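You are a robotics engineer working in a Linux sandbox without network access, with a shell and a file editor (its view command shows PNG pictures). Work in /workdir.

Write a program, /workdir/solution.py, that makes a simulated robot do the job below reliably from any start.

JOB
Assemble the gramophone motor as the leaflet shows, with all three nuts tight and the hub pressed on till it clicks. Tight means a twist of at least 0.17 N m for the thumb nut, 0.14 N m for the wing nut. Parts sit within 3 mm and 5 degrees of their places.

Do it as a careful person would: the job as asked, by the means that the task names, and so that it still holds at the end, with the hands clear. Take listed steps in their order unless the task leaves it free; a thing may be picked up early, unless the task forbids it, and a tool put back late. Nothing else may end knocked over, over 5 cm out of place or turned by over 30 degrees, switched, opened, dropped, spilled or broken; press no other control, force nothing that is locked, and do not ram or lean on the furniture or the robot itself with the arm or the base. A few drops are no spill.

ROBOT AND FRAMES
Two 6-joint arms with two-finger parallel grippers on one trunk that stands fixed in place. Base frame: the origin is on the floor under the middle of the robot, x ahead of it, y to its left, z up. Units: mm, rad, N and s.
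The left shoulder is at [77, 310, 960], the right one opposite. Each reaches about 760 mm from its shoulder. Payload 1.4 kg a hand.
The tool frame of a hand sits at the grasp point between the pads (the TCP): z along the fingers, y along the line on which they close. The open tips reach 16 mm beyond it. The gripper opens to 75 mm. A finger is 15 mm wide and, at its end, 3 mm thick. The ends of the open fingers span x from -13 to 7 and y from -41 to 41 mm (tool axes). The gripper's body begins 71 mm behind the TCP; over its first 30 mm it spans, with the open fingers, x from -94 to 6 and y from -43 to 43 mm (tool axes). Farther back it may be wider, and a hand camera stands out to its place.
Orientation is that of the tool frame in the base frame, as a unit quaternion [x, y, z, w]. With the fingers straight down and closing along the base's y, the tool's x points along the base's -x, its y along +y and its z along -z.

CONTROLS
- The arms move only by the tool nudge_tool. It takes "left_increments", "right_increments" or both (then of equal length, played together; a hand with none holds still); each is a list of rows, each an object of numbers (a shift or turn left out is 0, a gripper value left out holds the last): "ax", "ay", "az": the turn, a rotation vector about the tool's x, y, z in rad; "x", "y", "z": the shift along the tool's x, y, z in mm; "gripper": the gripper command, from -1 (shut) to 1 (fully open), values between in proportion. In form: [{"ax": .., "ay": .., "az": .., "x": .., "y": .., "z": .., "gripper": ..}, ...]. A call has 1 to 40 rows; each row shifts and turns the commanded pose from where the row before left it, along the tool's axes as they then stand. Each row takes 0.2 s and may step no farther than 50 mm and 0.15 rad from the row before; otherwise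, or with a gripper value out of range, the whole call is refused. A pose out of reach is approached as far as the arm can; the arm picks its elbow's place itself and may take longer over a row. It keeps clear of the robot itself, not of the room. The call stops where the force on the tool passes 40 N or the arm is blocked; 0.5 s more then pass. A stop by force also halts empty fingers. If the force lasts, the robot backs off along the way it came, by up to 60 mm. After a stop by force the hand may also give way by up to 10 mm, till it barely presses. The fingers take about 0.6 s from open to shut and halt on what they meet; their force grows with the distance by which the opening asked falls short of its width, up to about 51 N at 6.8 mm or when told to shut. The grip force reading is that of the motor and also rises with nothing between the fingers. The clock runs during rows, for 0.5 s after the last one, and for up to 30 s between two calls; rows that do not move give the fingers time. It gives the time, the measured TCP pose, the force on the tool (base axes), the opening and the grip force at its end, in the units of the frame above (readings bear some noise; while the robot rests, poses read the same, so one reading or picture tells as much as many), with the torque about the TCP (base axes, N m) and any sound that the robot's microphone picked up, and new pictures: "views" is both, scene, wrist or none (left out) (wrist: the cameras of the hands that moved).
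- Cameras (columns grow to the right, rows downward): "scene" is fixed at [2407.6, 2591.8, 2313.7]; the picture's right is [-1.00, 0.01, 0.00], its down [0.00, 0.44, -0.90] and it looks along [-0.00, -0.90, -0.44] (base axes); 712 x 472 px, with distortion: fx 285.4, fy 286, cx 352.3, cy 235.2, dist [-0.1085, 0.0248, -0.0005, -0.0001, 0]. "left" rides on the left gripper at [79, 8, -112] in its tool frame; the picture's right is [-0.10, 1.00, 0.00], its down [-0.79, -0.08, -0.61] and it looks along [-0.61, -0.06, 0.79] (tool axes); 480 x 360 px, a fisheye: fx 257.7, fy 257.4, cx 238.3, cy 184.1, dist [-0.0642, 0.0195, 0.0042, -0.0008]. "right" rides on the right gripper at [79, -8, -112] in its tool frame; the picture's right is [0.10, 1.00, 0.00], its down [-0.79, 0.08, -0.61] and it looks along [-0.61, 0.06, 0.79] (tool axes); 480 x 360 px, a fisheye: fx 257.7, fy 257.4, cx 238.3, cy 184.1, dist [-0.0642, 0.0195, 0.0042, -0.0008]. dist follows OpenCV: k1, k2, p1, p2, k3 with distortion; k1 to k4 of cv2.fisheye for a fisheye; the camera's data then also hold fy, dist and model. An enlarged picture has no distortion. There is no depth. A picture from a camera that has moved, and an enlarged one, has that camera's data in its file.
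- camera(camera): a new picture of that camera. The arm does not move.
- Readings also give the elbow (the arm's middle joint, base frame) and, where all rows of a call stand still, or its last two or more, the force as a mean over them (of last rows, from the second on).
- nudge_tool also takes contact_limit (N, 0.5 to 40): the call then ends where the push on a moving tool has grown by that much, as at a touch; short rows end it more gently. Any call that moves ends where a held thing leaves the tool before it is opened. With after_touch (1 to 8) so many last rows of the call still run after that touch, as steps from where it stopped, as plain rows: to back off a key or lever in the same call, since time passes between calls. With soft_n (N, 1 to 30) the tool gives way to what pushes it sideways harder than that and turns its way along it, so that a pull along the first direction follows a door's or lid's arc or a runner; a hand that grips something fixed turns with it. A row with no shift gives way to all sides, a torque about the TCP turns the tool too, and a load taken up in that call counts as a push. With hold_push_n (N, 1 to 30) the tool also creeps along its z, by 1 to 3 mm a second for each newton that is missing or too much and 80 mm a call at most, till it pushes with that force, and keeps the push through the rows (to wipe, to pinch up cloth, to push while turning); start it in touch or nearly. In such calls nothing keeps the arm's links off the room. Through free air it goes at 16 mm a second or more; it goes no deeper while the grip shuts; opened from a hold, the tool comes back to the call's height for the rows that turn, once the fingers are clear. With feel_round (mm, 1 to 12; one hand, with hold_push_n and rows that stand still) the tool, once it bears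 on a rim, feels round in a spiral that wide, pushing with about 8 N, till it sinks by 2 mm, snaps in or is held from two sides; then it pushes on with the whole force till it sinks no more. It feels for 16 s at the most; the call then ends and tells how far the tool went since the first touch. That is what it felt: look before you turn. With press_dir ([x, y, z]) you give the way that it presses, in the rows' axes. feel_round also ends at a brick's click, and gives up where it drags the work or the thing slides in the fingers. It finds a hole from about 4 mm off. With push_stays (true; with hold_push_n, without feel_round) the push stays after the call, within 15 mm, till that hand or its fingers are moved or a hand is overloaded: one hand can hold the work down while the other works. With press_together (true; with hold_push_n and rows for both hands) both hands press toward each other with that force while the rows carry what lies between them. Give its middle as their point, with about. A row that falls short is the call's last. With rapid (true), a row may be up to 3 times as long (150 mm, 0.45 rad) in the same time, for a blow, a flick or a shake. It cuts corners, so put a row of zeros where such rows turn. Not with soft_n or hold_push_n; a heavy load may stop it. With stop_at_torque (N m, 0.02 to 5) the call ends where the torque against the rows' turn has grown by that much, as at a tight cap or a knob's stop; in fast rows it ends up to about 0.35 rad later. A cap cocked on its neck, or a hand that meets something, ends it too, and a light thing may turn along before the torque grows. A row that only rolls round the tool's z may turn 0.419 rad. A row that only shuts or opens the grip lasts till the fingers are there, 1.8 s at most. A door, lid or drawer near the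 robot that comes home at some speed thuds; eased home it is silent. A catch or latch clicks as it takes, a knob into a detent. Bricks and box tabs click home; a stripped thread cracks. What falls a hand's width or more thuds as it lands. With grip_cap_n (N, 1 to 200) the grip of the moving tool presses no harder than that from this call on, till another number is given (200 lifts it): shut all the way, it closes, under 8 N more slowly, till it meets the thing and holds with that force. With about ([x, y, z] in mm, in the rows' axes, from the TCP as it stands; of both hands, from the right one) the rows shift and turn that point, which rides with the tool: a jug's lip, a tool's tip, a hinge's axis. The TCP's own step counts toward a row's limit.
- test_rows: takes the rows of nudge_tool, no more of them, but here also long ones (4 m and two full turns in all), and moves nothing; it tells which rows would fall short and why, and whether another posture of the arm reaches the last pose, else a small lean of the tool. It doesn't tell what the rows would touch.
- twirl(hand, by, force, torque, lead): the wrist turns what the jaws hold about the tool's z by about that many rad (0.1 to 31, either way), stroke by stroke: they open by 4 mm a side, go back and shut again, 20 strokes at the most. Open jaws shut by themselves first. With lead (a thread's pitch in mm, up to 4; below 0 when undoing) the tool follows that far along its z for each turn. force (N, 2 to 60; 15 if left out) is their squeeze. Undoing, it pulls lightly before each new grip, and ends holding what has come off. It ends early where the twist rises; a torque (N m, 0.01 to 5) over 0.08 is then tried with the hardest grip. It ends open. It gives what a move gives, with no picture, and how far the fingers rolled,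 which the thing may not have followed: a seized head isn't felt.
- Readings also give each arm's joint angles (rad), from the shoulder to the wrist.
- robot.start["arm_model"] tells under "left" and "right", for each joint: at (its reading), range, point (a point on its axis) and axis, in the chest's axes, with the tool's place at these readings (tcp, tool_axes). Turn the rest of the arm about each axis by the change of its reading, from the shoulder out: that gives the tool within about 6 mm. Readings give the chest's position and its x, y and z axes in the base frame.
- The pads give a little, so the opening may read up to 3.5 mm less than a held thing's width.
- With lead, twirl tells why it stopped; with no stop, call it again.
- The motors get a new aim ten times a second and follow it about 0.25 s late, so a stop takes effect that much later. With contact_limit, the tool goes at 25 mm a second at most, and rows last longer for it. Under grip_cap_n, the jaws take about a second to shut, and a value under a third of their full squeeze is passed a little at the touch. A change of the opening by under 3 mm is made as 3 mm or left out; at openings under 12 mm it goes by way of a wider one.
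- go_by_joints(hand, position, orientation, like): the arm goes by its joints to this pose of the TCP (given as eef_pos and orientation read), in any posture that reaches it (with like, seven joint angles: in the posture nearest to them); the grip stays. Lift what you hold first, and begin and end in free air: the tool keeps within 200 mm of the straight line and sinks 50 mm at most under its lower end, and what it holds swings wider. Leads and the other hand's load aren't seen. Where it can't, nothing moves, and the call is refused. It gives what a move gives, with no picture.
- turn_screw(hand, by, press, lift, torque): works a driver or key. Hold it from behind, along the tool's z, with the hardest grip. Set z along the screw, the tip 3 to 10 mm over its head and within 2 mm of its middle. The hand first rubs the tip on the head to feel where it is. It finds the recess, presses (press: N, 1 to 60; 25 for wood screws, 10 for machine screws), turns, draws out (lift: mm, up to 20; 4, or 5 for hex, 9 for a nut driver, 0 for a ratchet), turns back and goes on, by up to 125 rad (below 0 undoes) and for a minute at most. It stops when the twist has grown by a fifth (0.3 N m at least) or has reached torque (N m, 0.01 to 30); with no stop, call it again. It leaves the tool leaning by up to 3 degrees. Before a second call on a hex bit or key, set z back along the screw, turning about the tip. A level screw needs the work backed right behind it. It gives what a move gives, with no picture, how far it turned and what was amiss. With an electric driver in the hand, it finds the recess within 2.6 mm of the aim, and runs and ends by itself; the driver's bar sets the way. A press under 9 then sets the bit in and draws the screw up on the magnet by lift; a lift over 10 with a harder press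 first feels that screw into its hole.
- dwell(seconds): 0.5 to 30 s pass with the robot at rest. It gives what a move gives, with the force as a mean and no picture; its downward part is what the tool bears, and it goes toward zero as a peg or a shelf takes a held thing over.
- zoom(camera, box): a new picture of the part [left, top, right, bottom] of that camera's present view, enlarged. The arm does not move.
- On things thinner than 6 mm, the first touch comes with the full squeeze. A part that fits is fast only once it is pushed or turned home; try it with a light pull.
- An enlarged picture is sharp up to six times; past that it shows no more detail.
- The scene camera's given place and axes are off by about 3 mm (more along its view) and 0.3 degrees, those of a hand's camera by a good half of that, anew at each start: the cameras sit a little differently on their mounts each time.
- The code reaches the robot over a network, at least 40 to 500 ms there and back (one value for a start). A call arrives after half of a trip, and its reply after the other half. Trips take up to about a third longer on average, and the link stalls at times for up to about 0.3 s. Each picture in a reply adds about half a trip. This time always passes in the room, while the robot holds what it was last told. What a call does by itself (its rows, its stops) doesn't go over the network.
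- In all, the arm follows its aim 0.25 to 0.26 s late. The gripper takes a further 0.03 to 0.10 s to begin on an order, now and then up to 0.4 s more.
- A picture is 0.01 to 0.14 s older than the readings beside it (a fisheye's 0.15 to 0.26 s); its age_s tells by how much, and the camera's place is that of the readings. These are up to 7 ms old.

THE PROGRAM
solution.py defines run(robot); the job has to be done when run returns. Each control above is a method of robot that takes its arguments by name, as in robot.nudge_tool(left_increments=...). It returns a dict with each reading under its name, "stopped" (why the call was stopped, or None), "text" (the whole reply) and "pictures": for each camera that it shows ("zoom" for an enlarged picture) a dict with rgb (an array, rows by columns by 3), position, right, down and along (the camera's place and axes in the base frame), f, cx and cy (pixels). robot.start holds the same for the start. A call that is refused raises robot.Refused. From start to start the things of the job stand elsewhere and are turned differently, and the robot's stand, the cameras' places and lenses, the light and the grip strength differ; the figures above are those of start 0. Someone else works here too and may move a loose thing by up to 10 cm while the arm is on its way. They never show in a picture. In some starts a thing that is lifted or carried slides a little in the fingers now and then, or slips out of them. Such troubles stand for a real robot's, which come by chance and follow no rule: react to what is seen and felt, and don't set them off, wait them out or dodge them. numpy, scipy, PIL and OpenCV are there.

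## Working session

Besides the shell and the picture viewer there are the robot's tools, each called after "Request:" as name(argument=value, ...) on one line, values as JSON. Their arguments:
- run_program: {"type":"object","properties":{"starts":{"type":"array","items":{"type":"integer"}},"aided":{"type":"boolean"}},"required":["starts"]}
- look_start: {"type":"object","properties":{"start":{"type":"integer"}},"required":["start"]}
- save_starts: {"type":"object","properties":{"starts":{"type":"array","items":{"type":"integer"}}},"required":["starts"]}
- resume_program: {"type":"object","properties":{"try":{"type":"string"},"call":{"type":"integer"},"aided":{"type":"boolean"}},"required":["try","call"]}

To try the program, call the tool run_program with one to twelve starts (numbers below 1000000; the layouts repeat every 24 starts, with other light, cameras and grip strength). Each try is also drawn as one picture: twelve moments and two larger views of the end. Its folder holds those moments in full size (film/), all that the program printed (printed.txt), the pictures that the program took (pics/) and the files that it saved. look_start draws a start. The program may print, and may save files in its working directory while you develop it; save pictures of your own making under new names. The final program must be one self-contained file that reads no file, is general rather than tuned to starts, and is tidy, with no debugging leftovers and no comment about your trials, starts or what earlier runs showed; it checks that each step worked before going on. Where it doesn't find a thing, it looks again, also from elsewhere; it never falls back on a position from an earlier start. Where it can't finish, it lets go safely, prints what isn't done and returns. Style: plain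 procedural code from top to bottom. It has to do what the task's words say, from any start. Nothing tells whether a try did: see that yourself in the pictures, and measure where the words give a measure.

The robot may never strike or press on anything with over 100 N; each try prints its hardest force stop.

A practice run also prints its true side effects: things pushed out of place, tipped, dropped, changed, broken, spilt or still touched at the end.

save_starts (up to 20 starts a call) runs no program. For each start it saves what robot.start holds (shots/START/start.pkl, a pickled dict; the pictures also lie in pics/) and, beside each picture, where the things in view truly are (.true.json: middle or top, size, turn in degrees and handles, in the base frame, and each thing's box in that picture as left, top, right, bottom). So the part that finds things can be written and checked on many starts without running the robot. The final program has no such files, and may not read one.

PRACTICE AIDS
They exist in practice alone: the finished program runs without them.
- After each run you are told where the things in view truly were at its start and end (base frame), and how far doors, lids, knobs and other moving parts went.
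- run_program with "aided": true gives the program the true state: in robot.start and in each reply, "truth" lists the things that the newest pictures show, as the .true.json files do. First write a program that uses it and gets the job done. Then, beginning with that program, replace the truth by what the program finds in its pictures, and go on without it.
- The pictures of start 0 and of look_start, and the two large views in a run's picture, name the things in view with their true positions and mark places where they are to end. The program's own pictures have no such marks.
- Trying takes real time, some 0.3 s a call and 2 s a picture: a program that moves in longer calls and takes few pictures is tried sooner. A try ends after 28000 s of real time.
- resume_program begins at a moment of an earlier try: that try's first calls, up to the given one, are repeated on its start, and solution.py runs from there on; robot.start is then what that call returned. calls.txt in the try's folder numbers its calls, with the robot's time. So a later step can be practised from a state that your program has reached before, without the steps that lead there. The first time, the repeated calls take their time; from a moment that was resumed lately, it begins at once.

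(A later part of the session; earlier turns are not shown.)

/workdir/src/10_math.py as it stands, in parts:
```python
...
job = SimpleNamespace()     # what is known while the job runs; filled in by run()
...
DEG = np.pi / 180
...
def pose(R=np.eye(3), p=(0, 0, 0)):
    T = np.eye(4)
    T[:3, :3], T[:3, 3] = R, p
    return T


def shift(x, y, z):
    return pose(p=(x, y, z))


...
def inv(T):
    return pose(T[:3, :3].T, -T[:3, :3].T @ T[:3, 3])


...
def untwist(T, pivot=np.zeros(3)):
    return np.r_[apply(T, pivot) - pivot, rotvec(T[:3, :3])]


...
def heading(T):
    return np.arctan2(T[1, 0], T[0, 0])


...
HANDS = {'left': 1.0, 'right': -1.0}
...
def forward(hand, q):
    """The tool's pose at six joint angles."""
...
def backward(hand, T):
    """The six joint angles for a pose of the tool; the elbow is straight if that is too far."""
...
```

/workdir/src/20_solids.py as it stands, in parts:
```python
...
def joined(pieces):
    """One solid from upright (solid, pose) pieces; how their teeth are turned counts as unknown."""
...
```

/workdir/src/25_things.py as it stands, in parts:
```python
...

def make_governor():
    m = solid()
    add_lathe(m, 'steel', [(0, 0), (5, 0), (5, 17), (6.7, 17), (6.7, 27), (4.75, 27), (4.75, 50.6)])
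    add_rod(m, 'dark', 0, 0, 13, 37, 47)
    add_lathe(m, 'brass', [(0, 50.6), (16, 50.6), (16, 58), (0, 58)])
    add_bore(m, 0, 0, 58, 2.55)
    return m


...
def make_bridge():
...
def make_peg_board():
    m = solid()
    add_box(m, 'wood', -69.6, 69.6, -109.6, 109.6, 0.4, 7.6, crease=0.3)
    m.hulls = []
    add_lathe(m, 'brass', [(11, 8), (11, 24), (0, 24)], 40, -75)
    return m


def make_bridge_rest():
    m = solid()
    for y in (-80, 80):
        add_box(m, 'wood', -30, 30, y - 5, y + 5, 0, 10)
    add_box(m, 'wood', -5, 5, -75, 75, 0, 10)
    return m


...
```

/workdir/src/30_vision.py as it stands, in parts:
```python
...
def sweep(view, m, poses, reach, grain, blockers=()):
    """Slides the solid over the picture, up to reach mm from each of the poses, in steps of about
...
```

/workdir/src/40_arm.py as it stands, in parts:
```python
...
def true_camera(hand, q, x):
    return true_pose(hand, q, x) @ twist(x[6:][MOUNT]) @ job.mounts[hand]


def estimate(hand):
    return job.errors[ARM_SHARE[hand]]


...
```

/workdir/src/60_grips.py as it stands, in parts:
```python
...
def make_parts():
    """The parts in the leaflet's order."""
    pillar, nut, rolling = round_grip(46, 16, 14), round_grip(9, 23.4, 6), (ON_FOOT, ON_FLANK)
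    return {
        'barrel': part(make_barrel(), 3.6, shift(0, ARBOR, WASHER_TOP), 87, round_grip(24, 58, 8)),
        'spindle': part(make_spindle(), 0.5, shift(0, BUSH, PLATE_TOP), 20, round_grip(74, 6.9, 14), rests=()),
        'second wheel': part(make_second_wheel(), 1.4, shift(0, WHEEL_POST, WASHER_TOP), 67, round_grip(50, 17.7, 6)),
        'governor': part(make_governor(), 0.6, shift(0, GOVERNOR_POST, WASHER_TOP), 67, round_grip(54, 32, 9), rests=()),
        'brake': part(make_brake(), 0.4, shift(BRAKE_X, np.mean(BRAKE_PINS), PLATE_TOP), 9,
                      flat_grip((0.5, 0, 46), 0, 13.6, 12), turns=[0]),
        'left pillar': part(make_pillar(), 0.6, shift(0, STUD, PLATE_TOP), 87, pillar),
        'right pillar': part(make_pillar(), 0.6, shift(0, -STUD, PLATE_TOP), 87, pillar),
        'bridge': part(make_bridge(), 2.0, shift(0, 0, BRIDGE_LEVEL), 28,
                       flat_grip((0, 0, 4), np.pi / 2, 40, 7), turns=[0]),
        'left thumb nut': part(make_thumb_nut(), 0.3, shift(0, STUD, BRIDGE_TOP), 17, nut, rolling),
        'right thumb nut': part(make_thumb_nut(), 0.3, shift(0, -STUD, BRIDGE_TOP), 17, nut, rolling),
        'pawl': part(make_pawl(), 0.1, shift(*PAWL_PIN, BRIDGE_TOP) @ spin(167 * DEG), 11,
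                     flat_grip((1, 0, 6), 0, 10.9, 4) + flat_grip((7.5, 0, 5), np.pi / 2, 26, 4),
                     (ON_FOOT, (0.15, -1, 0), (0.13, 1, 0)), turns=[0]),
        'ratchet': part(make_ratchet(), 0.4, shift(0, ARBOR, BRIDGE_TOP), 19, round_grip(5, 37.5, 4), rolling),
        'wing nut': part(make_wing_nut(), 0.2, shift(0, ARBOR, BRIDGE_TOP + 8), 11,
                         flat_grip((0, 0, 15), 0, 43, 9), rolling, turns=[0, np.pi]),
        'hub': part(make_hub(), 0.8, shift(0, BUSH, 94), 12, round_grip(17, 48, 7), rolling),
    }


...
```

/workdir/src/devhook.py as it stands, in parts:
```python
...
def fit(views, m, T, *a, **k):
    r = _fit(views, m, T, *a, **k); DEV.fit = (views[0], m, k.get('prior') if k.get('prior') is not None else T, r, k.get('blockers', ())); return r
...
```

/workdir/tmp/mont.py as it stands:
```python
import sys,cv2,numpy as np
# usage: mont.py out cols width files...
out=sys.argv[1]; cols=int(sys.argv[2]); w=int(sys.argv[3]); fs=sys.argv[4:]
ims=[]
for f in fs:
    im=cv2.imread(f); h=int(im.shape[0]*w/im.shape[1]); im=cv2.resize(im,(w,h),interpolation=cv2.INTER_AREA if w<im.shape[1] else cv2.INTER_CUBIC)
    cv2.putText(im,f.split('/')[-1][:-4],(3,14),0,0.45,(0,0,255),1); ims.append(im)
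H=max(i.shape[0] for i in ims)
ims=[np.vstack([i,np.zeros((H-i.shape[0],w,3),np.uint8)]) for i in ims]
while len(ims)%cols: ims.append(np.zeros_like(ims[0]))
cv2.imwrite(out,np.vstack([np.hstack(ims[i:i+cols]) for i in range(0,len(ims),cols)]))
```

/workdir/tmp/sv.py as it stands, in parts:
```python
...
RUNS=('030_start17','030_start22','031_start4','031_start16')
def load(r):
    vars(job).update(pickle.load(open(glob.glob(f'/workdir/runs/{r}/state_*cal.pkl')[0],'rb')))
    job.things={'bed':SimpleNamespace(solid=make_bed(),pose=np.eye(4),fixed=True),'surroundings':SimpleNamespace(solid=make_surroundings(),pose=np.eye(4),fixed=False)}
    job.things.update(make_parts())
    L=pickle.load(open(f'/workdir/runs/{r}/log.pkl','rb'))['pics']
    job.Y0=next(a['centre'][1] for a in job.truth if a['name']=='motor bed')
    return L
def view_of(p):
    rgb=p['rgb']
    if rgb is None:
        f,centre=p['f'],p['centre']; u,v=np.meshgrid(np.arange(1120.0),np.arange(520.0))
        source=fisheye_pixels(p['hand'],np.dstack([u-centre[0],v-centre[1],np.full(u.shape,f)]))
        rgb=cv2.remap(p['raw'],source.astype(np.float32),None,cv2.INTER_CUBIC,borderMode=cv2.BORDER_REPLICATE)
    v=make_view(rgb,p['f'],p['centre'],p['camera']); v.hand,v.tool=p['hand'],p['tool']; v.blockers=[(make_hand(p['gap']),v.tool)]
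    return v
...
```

View /workdir/tmp/o.png

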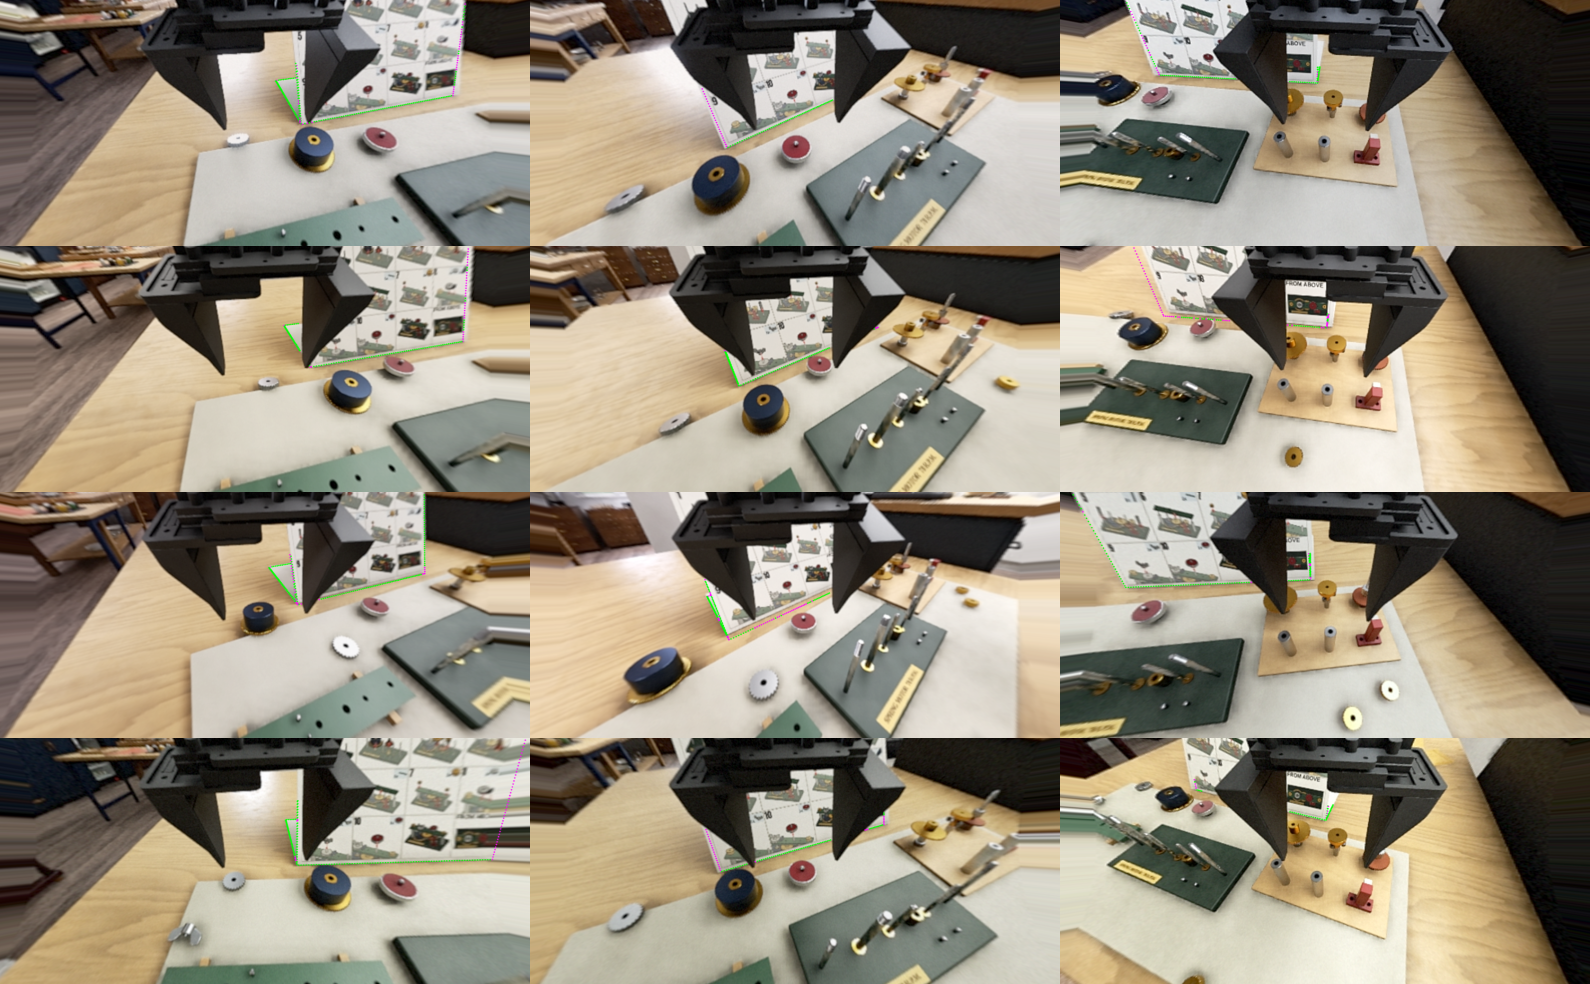

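```bash
cd /workdir && python3 tmp/mont.py tmp/o.png 3 520 runs/030_start22/ov_015.jpg runs/030_start22/ov_017.jpg runs/030_start22/ov_018.jpg && cat > tmp/s6.py <<'EOF'
exec(open('/workdir/tmp/sv.py').read())
for r in RUNS:
    L=load(r); print(r,[a['centre'] for a in job.truth if a['name']=='motor bed'])
    for h,q,cam,piv,w in job.sights:
        m=untwist(true_camera(h,q,estimate(h))@inv(cam),piv)
        print('  ',h[0],(q/DEG).round(0),m[:3].round(1),(m[3:]/DEG).round(2),round(np.sqrt(m@w@m),1))
    for h in HANDS: print(h,(estimate(h)[6:18]/DEG).round(1))
EOF
python3 tmp/s6.py; tail -n +50 runs/030_start22/calls.txt | head -12 | cut -c1-250
```

```text
030_start17 [[465.0, -35.0, 804.0]]
   l [33. 27. 68. 77. 92. 15.] [ 0.3 -0.9 -2.9] [-0.34 -0.42 -0.18] 1.5
   l [33. 27. 68. 77. 92. 15.] [ 1.1 -0.9 -2.5] [-0.36 -0.35 -0.18] 1.8
   l [ 54.  35.  68.  66. 108.  62.] [-0.2  0.5 -0. ] [0.02 0.13 0.  ] 0.8
   l [ 49.  39.  59.  73. 100.  98.] [ 0.8  0.1 -0. ] [-0.    0.43  0.4 ] 1.6
   l [ 64.  25. 100.  35. 132.  62.] [-0.2 -0.5  0.3] [ 0.01 -0.27 -0.09] 1.1
   l [39. 41. 55. 75. 90. -1.] [ 0.2  0.1 -0.5] [-0.11  0.   -0.01] 0.6
   l [ 33.  10. 121.   9.  80. -13.] [-0.7  0.9  1. ] [ 0.13  0.27 -0.07] 1.2
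   l [ 25.  44.  63.  63.  67. -68.] [0.5 1.3 0.8] [ 0.02 -0.3   0.12] 1.6
   l [  30.   44.   57.   74.   75. -102.] [-1.  -1.6 -0.1] [ 0.05 -0.24 -0.02] 2.0
   r [32. 27. 68. 77. 92. 15.] [ 0.6 -0.3 -1.1] [0.01 0.64 0.3 ] 1.4
   r [32. 27. 68. 77. 92. 15.] [-0.2  0.4 -0.2] [-0.07  0.29  0.12] 1.1
   r [ 48.  28.  80.  65. 108.  63.] [-1.2  0.8  0.5] [0.15 0.29 0.16] 1.7
   r [ 42.  37.  63.  72. 100.  99.] [ 1.1 -0.7 -0.2] [-0.14 -0.06 -0.34] 1.9
   r [ 60.  19. 108.  38. 132.  66.] [-0.7  0.1  0.4] [ 0.09 -0.06  0.12] 0.8
   r [32. 39. 58. 76. 91. -0.] [ 0.6 -1.  -0. ] [ 0.01  0.25 -0.15] 1.9
   r [ 26.   3. 130.  10.  80. -13.] [ 0.1 -0.5  0.2] [0.12 0.02 0.07] 1.0
   r [ 17.  35.  78.  60.  67. -69.] [ 0.2  0.6 -0.1] [-0.21 -0.1  -0.08] 1.1
   r [  22.   42.   61.   72.   75. -101.] [-0.8  1.2 -0.6] [ 0.11 -0.05  0.02] 1.8
left [-0.8  0.7  0.3  0.8 -0.5  1.   0.   0.2 -0.2  0.3 -0.3  0. ]
right [ 0.4  0.3  0.8 -1.9 -0.8  0.   0.   0.3 -0.1  0.2 -0.3  0. ]
030_start22 [[465.0, -35.0, 804.0]]
   l [32. 27. 67. 77. 92. 15.] [ 0.3 -0.5 -1.9] [-0.16 -0.09 -0.08] 0.9
   l [32. 27. 67. 77. 92. 15.] [ 0.5 -0.2 -1.1] [-0.19  0.03 -0.02] 1.0
   l [ 53.  37.  67.  66. 108.  62.] [0.1 0.2 0.2] [-0.12  0.32 -0.11] 0.7
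   l [ 49.  39.  61.  71. 100.  98.] [ 0.4 -0.2 -0.2] [-0.1   0.33  0.21] 1.0
   l [ 64.  25.  99.  35. 131.  62.] [-0.2 -0.4  0.2] [ 0.    0.12 -0.04] 0.7
   l [39. 42. 53. 77. 90. -1.] [ 0.   0.6 -0. ] [-0.01  0.25  0.05] 1.2
   l [ 33.  10. 122.   9.  80. -13.] [-0.8  1.4  1. ] [ 0.09  0.24 -0.03] 1.5
   l [ 25.  43.  64.  63.  67. -68.] [ 0.5 -0.1  0.5] [ 0.33 -0.58  0.15] 1.9
   l [  30.   45.   55.   75.   75. -101.] [-1.1 -1.3 -0.6] [ 0.14 -0.04 -0.14] 2.1
   r [32. 27. 67. 77. 92. 15.] [-0.4 -0.1 -1.7] [0.12 0.32 0.26] 2.1
   r [32. 27. 67. 77. 92. 15.] [-0.4  0.4 -0.7] [-0.08 -0.01  0.02] 1.3
   r [ 50.  26.  83.  60. 108.  62.] [-1.2  0.3  0.7] [-0.07  0.17  0.  ] 1.3
   r [ 44.  43.  51.  78. 101.  98.] [-0.1 -1.3 -0.3] [-0.18  0.03 -0.35] 2.1
   r [ 63.  16. 111.  33. 133.  65.] [-0.7  1.1  0.7] [-0.01 -0.42  0.54] 2.5
   r [34. 45. 48. 82. 91. -2.] [ 1.9 -1.   1. ] [ 0.11 -0.13 -0.28] 3.9
   r [ 27.  -0. 132.   6.  80. -15.] [-0.1  1.2 -0. ] [0.35 0.08 0.19] 1.8
   r [ 19.  31.  83.  54.  68. -71.] [-1.6  1.3 -0.1] [0.31 0.15 0.3 ] 3.0
   r [  24.   49.   46.   80.   76. -103.] [ 6.6 -3.3 -0.3] [ 0.4  -0.16 -0.39] 11.1
left [ 0.8  0.1  0.6  0.5 -0.9  0.8  0.   0.4  0.   0.1 -0.4  0. ]
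right [-1.7  0.5  0.9  3.4 -1.2  1.8  0.  -0.1 -0.6 -0.3 -0.1  0. ]
031_start4 [[465.0, -135.0, 804.0]]
   l [45. 42. 43. 84. 92. 17.] [-0.6 -1.4 -4.1] [-0.16 -0.08 -0.1 ] 3.3
   l [45. 42. 43. 84. 92. 17.] [-0.4 -0.8 -2.3] [-0.03  0.03 -0.08] 2.6
   l [ 60.  55.  32.  78. 107.  60.] [-1.1 -0.8 -0.2] [ 0.05 -0.04  0.08] 2.0
   l [56. 42. 54. 74. 99. 98.] [ 1.3  1.2 -0.1] [-0.03 -0.03 -0.11] 2.4
   l [ 69.  37.  80.  37. 130.  61.] [-1.7  0.4  2.2] [ 0.03 -0.26  0.06] 2.9
   l [48. 46. 47. 80. 89.  1.] [ 1.7 -0.4 -0.5] [-0.26 -0.21  0.12] 2.4
   l [ 43.  23. 105.  10.  79.  -9.] [ 0.2 -1.4 -0.4] [-0.58  0.14 -0.35] 1.9
   l [ 35.  59.  35.  72.  66. -65.] [8.7 1.5 2.3] [ 0.13 -0.94  0.45] 13.4
   l [ 38.  47.  51.  76.  74. -99.] [-1.4 -0.1  0.4] [ 0.38 -0.45 -0.07] 2.0
   r [32. 27. 68. 77. 92. 15.] [ 1.1 -0.8 -1.3] [0.12 0.19 0.21] 1.5
   r [32. 27. 68. 76. 92. 15.] [ 0.5 -0.2 -0.3] [0.07 0.05 0.05] 0.8
   r [ 40.  15.  97.  58. 108.  69.] [-1.1  0.9  0.9] [0.25 0.34 0.13] 1.5
   r [ 33.  38.  62.  80. 100. 104.] [ 0.5 -0.7  0.1] [ 0.02 -0.04 -0.28] 1.5
   r [ 55.  10. 120.  36. 133.  77.] [-1.2  0.3  0.6] [0.15 0.22 0.27] 1.0
   r [22. 32. 70. 75. 90.  2.] [-0.2 -0.4 -0.2] [ 0.17  0.01 -0.01] 1.0
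   r [ 13. -12. 142.   9.  78. -12.] [-0.4  0.1  0.3] [-0.05  0.06  0.11] 0.7
   r [  4.  21.  98.  51.  67. -68.] [ 0.2  0.4 -0.3] [-0.23  0.28 -0.11] 1.1
   r [ 10.  42.  59.  79.  76. -99.] [-0.7  1.1 -0.9] [ 0.28 -0.14 -0.  ] 1.7
left [-0.1  1.2 -0.1  2.7  0.  -0.5  0.   0.5  0.4  1.4  0.1  0. ]
right [-0.1  0.8  0.2  2.4 -0.4 -3.3  0.   0.  -0.   0.2 -0.4  0. ]
031_start16 [[465.0, 65.0, 804.0]]
   l [33. 27. 68. 77. 92. 15.] [ 0.4 -0.4 -1.1] [0.01 0.62 0.1 ] 1.3
   l [33. 27. 68. 77. 92. 15.] [0.1 0.3 0.2] [-0.02  0.33  0.1 ] 0.9
   l [ 45.  25.  85.  64. 107.  64.] [-0.9 -0.8  0.7] [-0.11  0.32 -0.11] 1.4
   l [ 39.  37.  64.  73. 100.  99.] [ 1.1  1.  -1. ] [ 0.1  -0.01  0.45] 2.0
   l [ 58.  16. 112.  37. 132.  66.] [-0.2 -0.   0.2] [-0.04  0.09 -0.08] 0.3
   l [29. 43. 52. 84. 90. -1.] [-0.4  0.5  0.4] [0.02 0.19 0.09] 1.1
   l [ 22.   0. 132.  11.  79. -14.] [0.1 0.9 0.1] [0.09 0.07 0.05] 1.2
   l [ 14.  32.  83.  58.  67. -70.] [-0.2 -1.  -0.2] [ 0.27 -0.17  0.1 ] 1.5
   l [  19.   42.   61.   72.   75. -102.] [ 0.  -0.7 -0.1] [ 0.04 -0.21 -0.31] 1.6
   r [32. 27. 68. 77. 92. 15.] [ 1.1  0.9 -3.7] [ 0.4  -0.3   0.19] 1.5
   r [32. 27. 68. 77. 92. 15.] [ 0.7  1.3 -1.5] [ 0.21 -0.18  0.19] 1.5
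   r [ 56.  42.  59.  68. 107.  60.] [-0.8  0.3  0.6] [0.11 0.16 0.04] 0.9
   r [ 51.  42.  54.  76. 100.  96.] [ 0.7 -0.4  0.3] [ 0.01  0.3  -0.26] 1.6
   r [ 66.  29.  94.  35. 131.  60.] [-1.4 -0.4  0.8] [-0.   -0.13 -0.05] 1.6
   r [43. 42. 54. 75. 91. -2.] [-0.2 -0.1 -0.6] [0.03 0.13 0.01] 0.9
   r [ 37.  14. 117.   8.  80. -13.] [ 0.9  0.7 -0.4] [0.02 0.27 0.46] 1.7
   r [ 29.  48.  55.  64.  67. -68.] [ 0.7 -0.5  0.4] [-0.19 -0.34 -0.19] 1.5
   r [  33.   46.   54.   74.   76. -102.] [-0.9  1.  -0.6] [ 0.22 -0.21 -0.09] 1.7
left [ 0.6  0.3  1.1 -2.  -0.6  0.4  0.   0.3  0.   0.2 -0.6  0. ]
right [-1.5  0.9  0.7  1.6 -1.2  1.8  0.   0.2 -0.2  0.6 -0.4  0. ]
50 56.1 s zoom
51 58.7 s nudge_tool
52 58.9 s zoom
53 61.5 s nudge_tool
54 61.7 s zoom
55 64.2 s nudge_tool
56 64.3 s zoom
57 69.0 s nudge_tool
58 69.1 s camera
59 69.4 s zoom
60 69.7 s zoom
61 71.5 s nudge_tool
```

View /workdir/tmp/o.png

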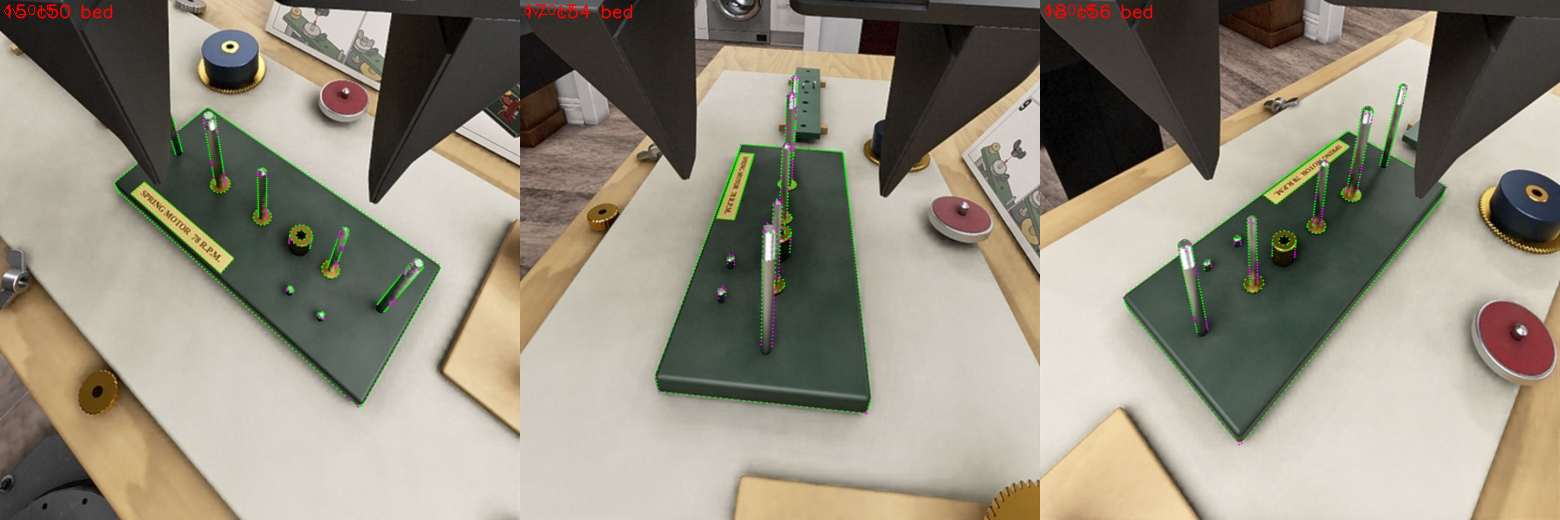

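```bash
cd /workdir && cat > tmp/s7.py <<'EOF'
exec(open('/workdir/tmp/sv.py').read())
PEGS={'left pillar':(-40,60),'right pillar':(-40,0),'second wheel':(40,75),'governor':(40,-5),'spindle':(40,-75),'brake':(-35,-65)}
for r in RUNS:
    L=load(r); print(r); print(''.join(open(f'runs/{r}/calls.txt').readlines()[50:60]).replace('\n',' | '))
    pb=joined([(make_peg_board(),np.eye(4))]+[(job.things[n].solid,shift(*p,8)) for n,p in PEGS.items()])
    br=joined([(make_bridge_rest(),np.eye(4)),(make_bridge(),shift(0,0,10))])
    for p in L:
        if p['tag'] in('wide','big') and p['spot'] in((65,-260),(10,270)):
            v=view_of(p); m,T=(pb,shift(65,-260,0)) if p['spot'][0]==65 else (br,shift(10,268,0))
            f=fit([v],m,sweep(v,m,[T],30,1.5)[0],(20,20,1,.003,.003,.05),search=3,prior=T)
            print('  ',p['call'],p['tag'],p['spot'],round(f.score,2),(f.pose[:3,3]-T[:3,3]).round(1),round(heading(f.pose)/DEG,1), p['camera'][:3,3])
EOF
python3 tmp/s7.py
```

```text
030_start17
51 75.7 s nudge_tool | 52 76.1 s zoom | 53 79.0 s nudge_tool | 54 79.5 s zoom | 55 82.2 s nudge_tool | 56 82.6 s zoom | 57 87.5 s nudge_tool | 58 87.9 s camera | 59 88.5 s zoom | 60 90.7 s nudge_tool | 
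   23 wide (10, 270) 0.68 [-2.3  0.8  0.7] -0.1 [-93.23 302.79 271.29]
   25 big (10, 270) 0.62 [-1.8  1.2  1. ] 0.0 [-93.23 302.79 271.29]
   58 wide (65, -260) 0.66 [-2.5 -1.9  1.8] -0.1 [ -62.77 -273.52  261.33]
   59 big (65, -260) 0.68 [-2.4 -1.8  1.7] -0.1 [ -62.77 -273.52  261.33]
030_start22
51 58.7 s nudge_tool | 52 58.9 s zoom | 53 61.5 s nudge_tool | 54 61.7 s zoom | 55 64.2 s nudge_tool | 56 64.3 s zoom | 57 69.0 s nudge_tool | 58 69.1 s camera | 59 69.4 s zoom | 60 69.7 s zoom | 
   24 wide (10, 270) 0.7 [-4.   0.4  0.8] -0.0 [-95.53 300.3  269.29]
   25 big (10, 270) 0.65 [-3.7  0.8  1. ] 0.1 [-95.53 300.3  269.29]
   58 wide (65, -260) 0.64 [ 4.2 -9.2  1.5] -1.1 [ -39.62 -274.24  271.52]
   60 big (65, -260) 0.66 [ 5.5 -9.   0.5] -1.2 [ -39.62 -274.24  271.42]
031_start4
51 68.7 s zoom | 52 72.2 s nudge_tool | 53 72.5 s zoom | 54 75.4 s nudge_tool | 55 75.7 s zoom | 56 78.7 s nudge_tool | 57 79.1 s zoom | 58 81.8 s nudge_tool | 59 82.1 s zoom | 60 86.9 s nudge_tool | 
   26 wide (10, 270) 0.66 [2.2 5.5 1.3] -0.2 [-83.58 326.31 270.13]
   29 big (10, 270) 0.63 [2.6 5.9 1.7] -0.0 [-83.58 326.31 270.13]
   61 wide (65, -260) 0.66 [-1.9 -1.9  0.5] -0.1 [ -63.83 -244.89  260.36]
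   64 big (65, -260) 0.61 [-0.8 -1.6  0.6] -0.5 [ -63.83 -244.79  260.56]
031_start16
51 58.5 s nudge_tool | 52 58.6 s zoom | 53 61.2 s nudge_tool | 54 61.4 s zoom | 55 63.8 s nudge_tool | 56 63.9 s zoom | 57 68.5 s nudge_tool | 58 68.6 s camera | 59 68.9 s zoom | 60 70.7 s nudge_tool | 
   24 wide (10, 270) 0.68 [-1.5  0.8  0.8] 0.1 [-99.81 269.5  270.4 ]
   26 big (10, 270) 0.63 [-2.3  1.1  1.2] 0.1 [-99.81 269.6  270.4 ]
   58 wide (65, -260) 0.62 [-1.7 -3.   1.1] -0.2 [ -57.61 -303.64  260.1 ]
   59 big (65, -260) 0.6 [-1.1 -2.7  0.9] -0.1 [ -57.61 -303.64  260.2 ]
```

```bash
cd /workdir && cat > tmp/s8.py <<'EOF'
exec(open('/workdir/tmp/sv.py').read())
for r,h in (('030_start22','right'),('031_start4','left')):
    load(r); M=pickle.load(open(f'runs/{r}/log.pkl','rb'))['moves']
    for m in M:
        rep=m['rep']
        if h+'_increments' not in m['args']: continue
        q=np.delete(rep[h+'_joint angles'],2); T=forward(h,q)
        Tr=pose(T[:3,:3],rep[h+'_eef_pos'])
        print(m['call'],len(m['args'][h+'_increments']),(q/DEG).round(1),'fk-eef',(T[:3,3]-rep[h+'_eef_pos']).round(1),'ik-q',((backward(h,Tr)-q)/DEG).round(1),rep['chest position'],rep[h+'_ft_force'],rep[h+'_wrist_torque'])
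    print(M[-1]['rep']['text'][:1500])
EOF
python3 tmp/s8.py | cut -c1-260
```

```text
1 3 [-25.9  -0.2 102.5  77.6  90.1 -26. ] fk-eef [-0.3  0.  -0.3] ik-q [ 0.   0.1 -0.1  0.1  0.   0. ] [-0.0, -0.1, 959.8] [1.3, -0.7, 0.5] [0.01, -0.04, 0.07]
39 9 [32.2 27.5 66.9 77.2 92.  14.9] fk-eef [0.  0.1 0.1] ik-q [-0.  -0.   0.1 -0.  -0.  -0. ] [-0.0, -0.1, 959.8] [-5.6, -4.2, -3.4] [-0.04, -0.05, -0.07]
43 6 [ 49.7  25.7  83.2  59.6 108.1  61.8] fk-eef [ 0.4 -0.  -0.3] ik-q [ 0.  -0.  -0.   0.1  0.   0. ] [-0.0, -0.1, 959.8] [0.9, 1.1, -0.1] [0.0, 0.06, 0.05]
45 7 [ 44.3  43.3  51.2  77.4 100.8  97.9] fk-eef [ 0.1 -0.3 -0.4] ik-q [ 0.   0.1 -0.2  0.2  0.   0. ] [-0.0, -0.1, 959.8] [-2.7, -3.6, -1.2] [-0.01, -0.03, 0.0]
47 8 [ 62.8  16.2 111.2  33.  132.9  65.6] fk-eef [ 0.2 -0.4 -0.2] ik-q [ 0.1  0.1 -0.1  0.1  0.   0.1] [-0.0, -0.1, 959.8] [1.1, 4.2, -0.5] [0.03, 0.1, 0.0]
49 9 [34.2 45.6 48.  82.5 91.3 -1.9] fk-eef [-0.2  0.2  0.2] ik-q [-0.  0.  0. -0. -0. -0.] [-0.0, -0.1, 959.8] [-7.0, -3.5, -3.1] [0.04, -0.03, -0.1]
51 7 [ 27.4  -0.2 132.2   5.8  80.1 -15.2] fk-eef [-0.1  0.1  0.1] ik-q [-0.  0. -0. -0. -0. -0.] [-0.0, -0.1, 959.8] [3.9, 2.6, 0.7] [-0.02, 0.09, -0.04]
53 7 [ 18.8  30.9  83.   53.5  67.8 -70.9] fk-eef [-0.1 -0.5 -0.2] ik-q [ 0.1  0.  -0.1  0.   0.   0.1] [-0.0, -0.1, 959.8] [2.4, 1.1, -0.2] [-0.06, -0.07, -0.08]
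55 6 [  23.9   49.1   46.1   80.    76.  -102.8] fk-eef [-0.3  0.3 -0.5] ik-q [-0.   0.1 -0.3  0.2 -0.  -0. ] [-0.0, -0.1, 959.8] [1.6, 0.6, 0.8] [0.02, 0.02, -0.05]
57 17 [ 0.8 52.9 45.6 82.3 91.2 -2.3] fk-eef [ 0.  -0.2  0.1] ik-q [ 0. -0.  0. -0. -0.  0.] [-0.0, -0.1, 959.8] [1.4, 0.1, 0.3] [0.01, 0.02, 0.04]
61 5 [ 6.6 25.6 94.1 71.3 91.1 -2.9] fk-eef [ 0.3 -0.1  0. ] ik-q [ 0.  -0.1  0.1 -0.  -0.   0. ] [-0.0, -0.1, 959.8] [5.2, 0.1, -0.4] [-0.02, 0.05, 0.07]
65 6 [39.8 45.5 61.  83.9 90.8 -2.8] fk-eef [-0.4  0.4 -0.2] ik-q [-0.1  0.  -0.1  0.1  0.  -0.1] [-0.0, -0.1, 959.8] [-3.5, -3.3, 0.6] [-0.01, 0.06, 0.05]
clock: 74.2
left_eef_pos: [264.2, 426.1, 993.9]
left_orientation: [0.008, 1.0, 0.013, 0.005]
left_ft_force: [1.0, -0.1, 0.0]
left_wrist_torque: [0.0, -0.02, 0.01]
left_finger_gap: 75.0
left_gripper_force: 0.0
left_joint angles: [-0.456, 0.003, 0.0, 1.766, 1.351, 1.59, -0.471]
left_elbow: [79.0, 309.1, 1224.0]
right_eef_pos: [350.2, -64.6, 904.8]
right_orientation: [-0.362, 0.928, -0.035, -0.083]
right_ft_force: [-3.5, -3.3, 0.6]
right_wrist_torque: [-0.01, 0.06, 0.05]
right_finger_gap: 75.0
right_gripper_force: 0.0
right_joint angles: [0.695, 0.794, 0.0, 1.065, 1.464, 1.585, -0.049]
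right_elbow: [220.0, -167.2, 1145.0]
right joints allow a turn about the tool's z of: [2.094, -2.094]
chest position: [-0.0, -0.1, 959.8]
chest axes: [[1.0, 0.0, 0.0], [0.0, 1.0, 0.0], [0.0, 0.0, 1.0]]
head pan, tilt: [0.126, 0.942]
2 4 [32.2 26.8 68.1 76.5 92.1 15. ] fk-eef [-0.2  0.  -0.3] ik-q [-0.   0.1 -0.1  0.1 -0.  -0. ] [0.0, 0.1, 960.0] [-4.1, 2.2, -2.6] [-0.02, -0.06, 0.02]
4 4 [45.2 42.5 42.8 84.3 92.2 16.6] fk-eef [-0.5 -0.3 -0.1] ik-q [-0.1  0.1 -0.2  0.1 -0.  -0.1] [0.0, 0.1, 960.0] [-4.9, 4.7, -4.2] [-0.2, -0.13, -0.03]
8 6 [ 59.6  55.   32.9  78.2 106.7  60.5] fk-eef [-0.3 -0.1  0.1] ik-q [-0.  -0.   0.1 -0.1 -0.  -0. ] [0.0, 0.1, 960.0] [-0.6, 0.1, 1.0] [0.02, 0.03, -0.03]
10 7 [55.5 42.2 54.4 74.1 99.2 98.3] fk-eef [ 0.1 -0.2 -0.2] ik-q [-0.  -0.1  0.1  0.  -0.  -0. ] [0.0, 0.1, 960.0] [-4.0, 6.1, -2.6] [-0.08, -0.02, -0.07]
12 8 [ 69.1  37.2  80.6  37.  129.6  61.4] fk-eef [ 0.3  0.4 -0.2] ik-q [ 0.1  0.1 -0.2  0.1  0.   0.1] [0.0, 0.1, 960.0] [0.3, -3.5, 0.3] [0.0, 0.0, 0.03]
14 9 [47.6 45.5 47.3 79.7 89.2  0.7] fk-eef [-0.1  0.4  0.5] ik-q [ 0.   0.1 -0.1 -0.   0.   0. ] [0.0, 0.1, 960.0] [4.8, -5.6, 2.0] [0.04, 0.0, 0.01]
16 6 [ 42.8  22.9 104.9  10.1  79.1  -9.1] fk-eef [ 0.1 -0.1  0.1] ik-q [ 0. -0.  0. -0.  0.  0.] [0.0, 0.1, 960.0] [4.4, -3.9, -0.3] [0.03, 0.05, 0.04]
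18 7 [ 35.3  59.1  34.5  72.2  66.  -65.1] fk-eef [0.3 0.4 0.5] ik-q [ 0.1 -0.1  0.3 -0.2  0.   0.1] [0.0, 0.1, 960.0] [5.5, -4.1, 1.5] [0.0, 0.03, -0.02]
20 6 [ 38.5  47.6  50.3  75.9  73.7 -99. ] fk-eef [-0.1 -0.2  0.1] ik-q [-0. -0.  0. -0. -0. -0.] [0.0, 0.1, 960.0] [5.3, -3.5, 0.8] [0.03, 0.02, 0.02]
22 14 [36.7 42.1 67.9 81.7 88.8 -1.3] fk-eef [-0.1 -0.4 -0.3] ik-q [-0. -0.  0.  0.  0. -0.] [0.0, 0.1, 960.0] [-5.9, 3.6, -1.1] [-0.05, -0.07, 0.04]
25 4 [21.6 45.8 58.8 76.8 88.7 -1.2] fk-eef [0.1 0.  0.3] ik-q [ 0.  -0.   0.1 -0.1 -0.   0. ] [0.0, 0.1, 960.0] [6.0, -3.6, 0.8] [0.06, 0.05, -0.03]
30 4 [14.9 51.2 51.2 58.9 88.3 -0.2] fk-eef [-0.2 -0.3 -0.4] ik-q [-0.   0.  -0.2  0.1 -0.  -0. ] [0.0, 0.1, 960.0] [3.8, -1.1, 0.7] [0.03, -0.01, -0.05]
34 5 [33.  62.  29.7 64.  88.5  0.1] fk-eef [0.3 0.2 0. ] ik-q [ 0.  -0.1  0.2 -0.1  0.   0. ] [0.0, 0.1, 960.0] [-8.5, 5.1, -1.6] [-0.04, -0.04, 0.01]
38 6 [54.2 54.8 42.1 79.4 88.8 -0.4] fk-eef [0.  0.3 0. ] ik-q [ 0.   0.1 -0.2  0.1  0.   0. ] [0.0, 0.1, 960.0] [-4.5, 6.6, -2.5] [0.0, -0.01, -0.03]
41 15 [-26.2  -0.3 102.9  74.9  90.3 -25.9] fk-eef [-0.1 -0.1  0.1] ik-q [-0.  0. -0. -0. -0. -0.] [0.0, 0.1, 960.0] [1.8, -1.0, 1.5] [-0.02, 0.06, 0.01]
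clock: 93.9
left_eef_pos: [268.2, 424.8, 987.2]
left_orientation: [-0.002, 1.0, 0.012, 0.018]
left_ft_force: [1.1, -0.1, 0.1]
left_wrist_torque: [-0.02, 0.02, 0.05]
left_finger_gap: 74.9
left_gripper_force: 0.0
left_joint angles: [-0.456, -0.005, 0.0, 1.796, 1.307, 1.576, -0.452]
left_elbow: [76.9, 308.0, 1224.1]
right_eef_pos: [346.5, -169.1, 906.0]
right_orientation: [-0.188, 0.976, -0.027, -0.104]
right_ft_force: [1.9, 1.9, -0.1]
right_wrist_torque: [0.0, -0.07, -0.05]
right_finger_gap: 74.9
right_gripper_force: 0.1
right_joint angles: [0.424, 0.569, 0.0, 1.445, 1.342, 1.576, 0.045]
right_elbow: [208.0, -233.0, 1182.0]
right joints allow a turn about the tool's z of: [2.094, -2.094]
chest position: [0.0, 0.1, 960.0]
chest axes: [[1.0, 0.0, 0.0], [0.0, 1.0, 0.0], [0.0, 0.0, 1.0]]
```

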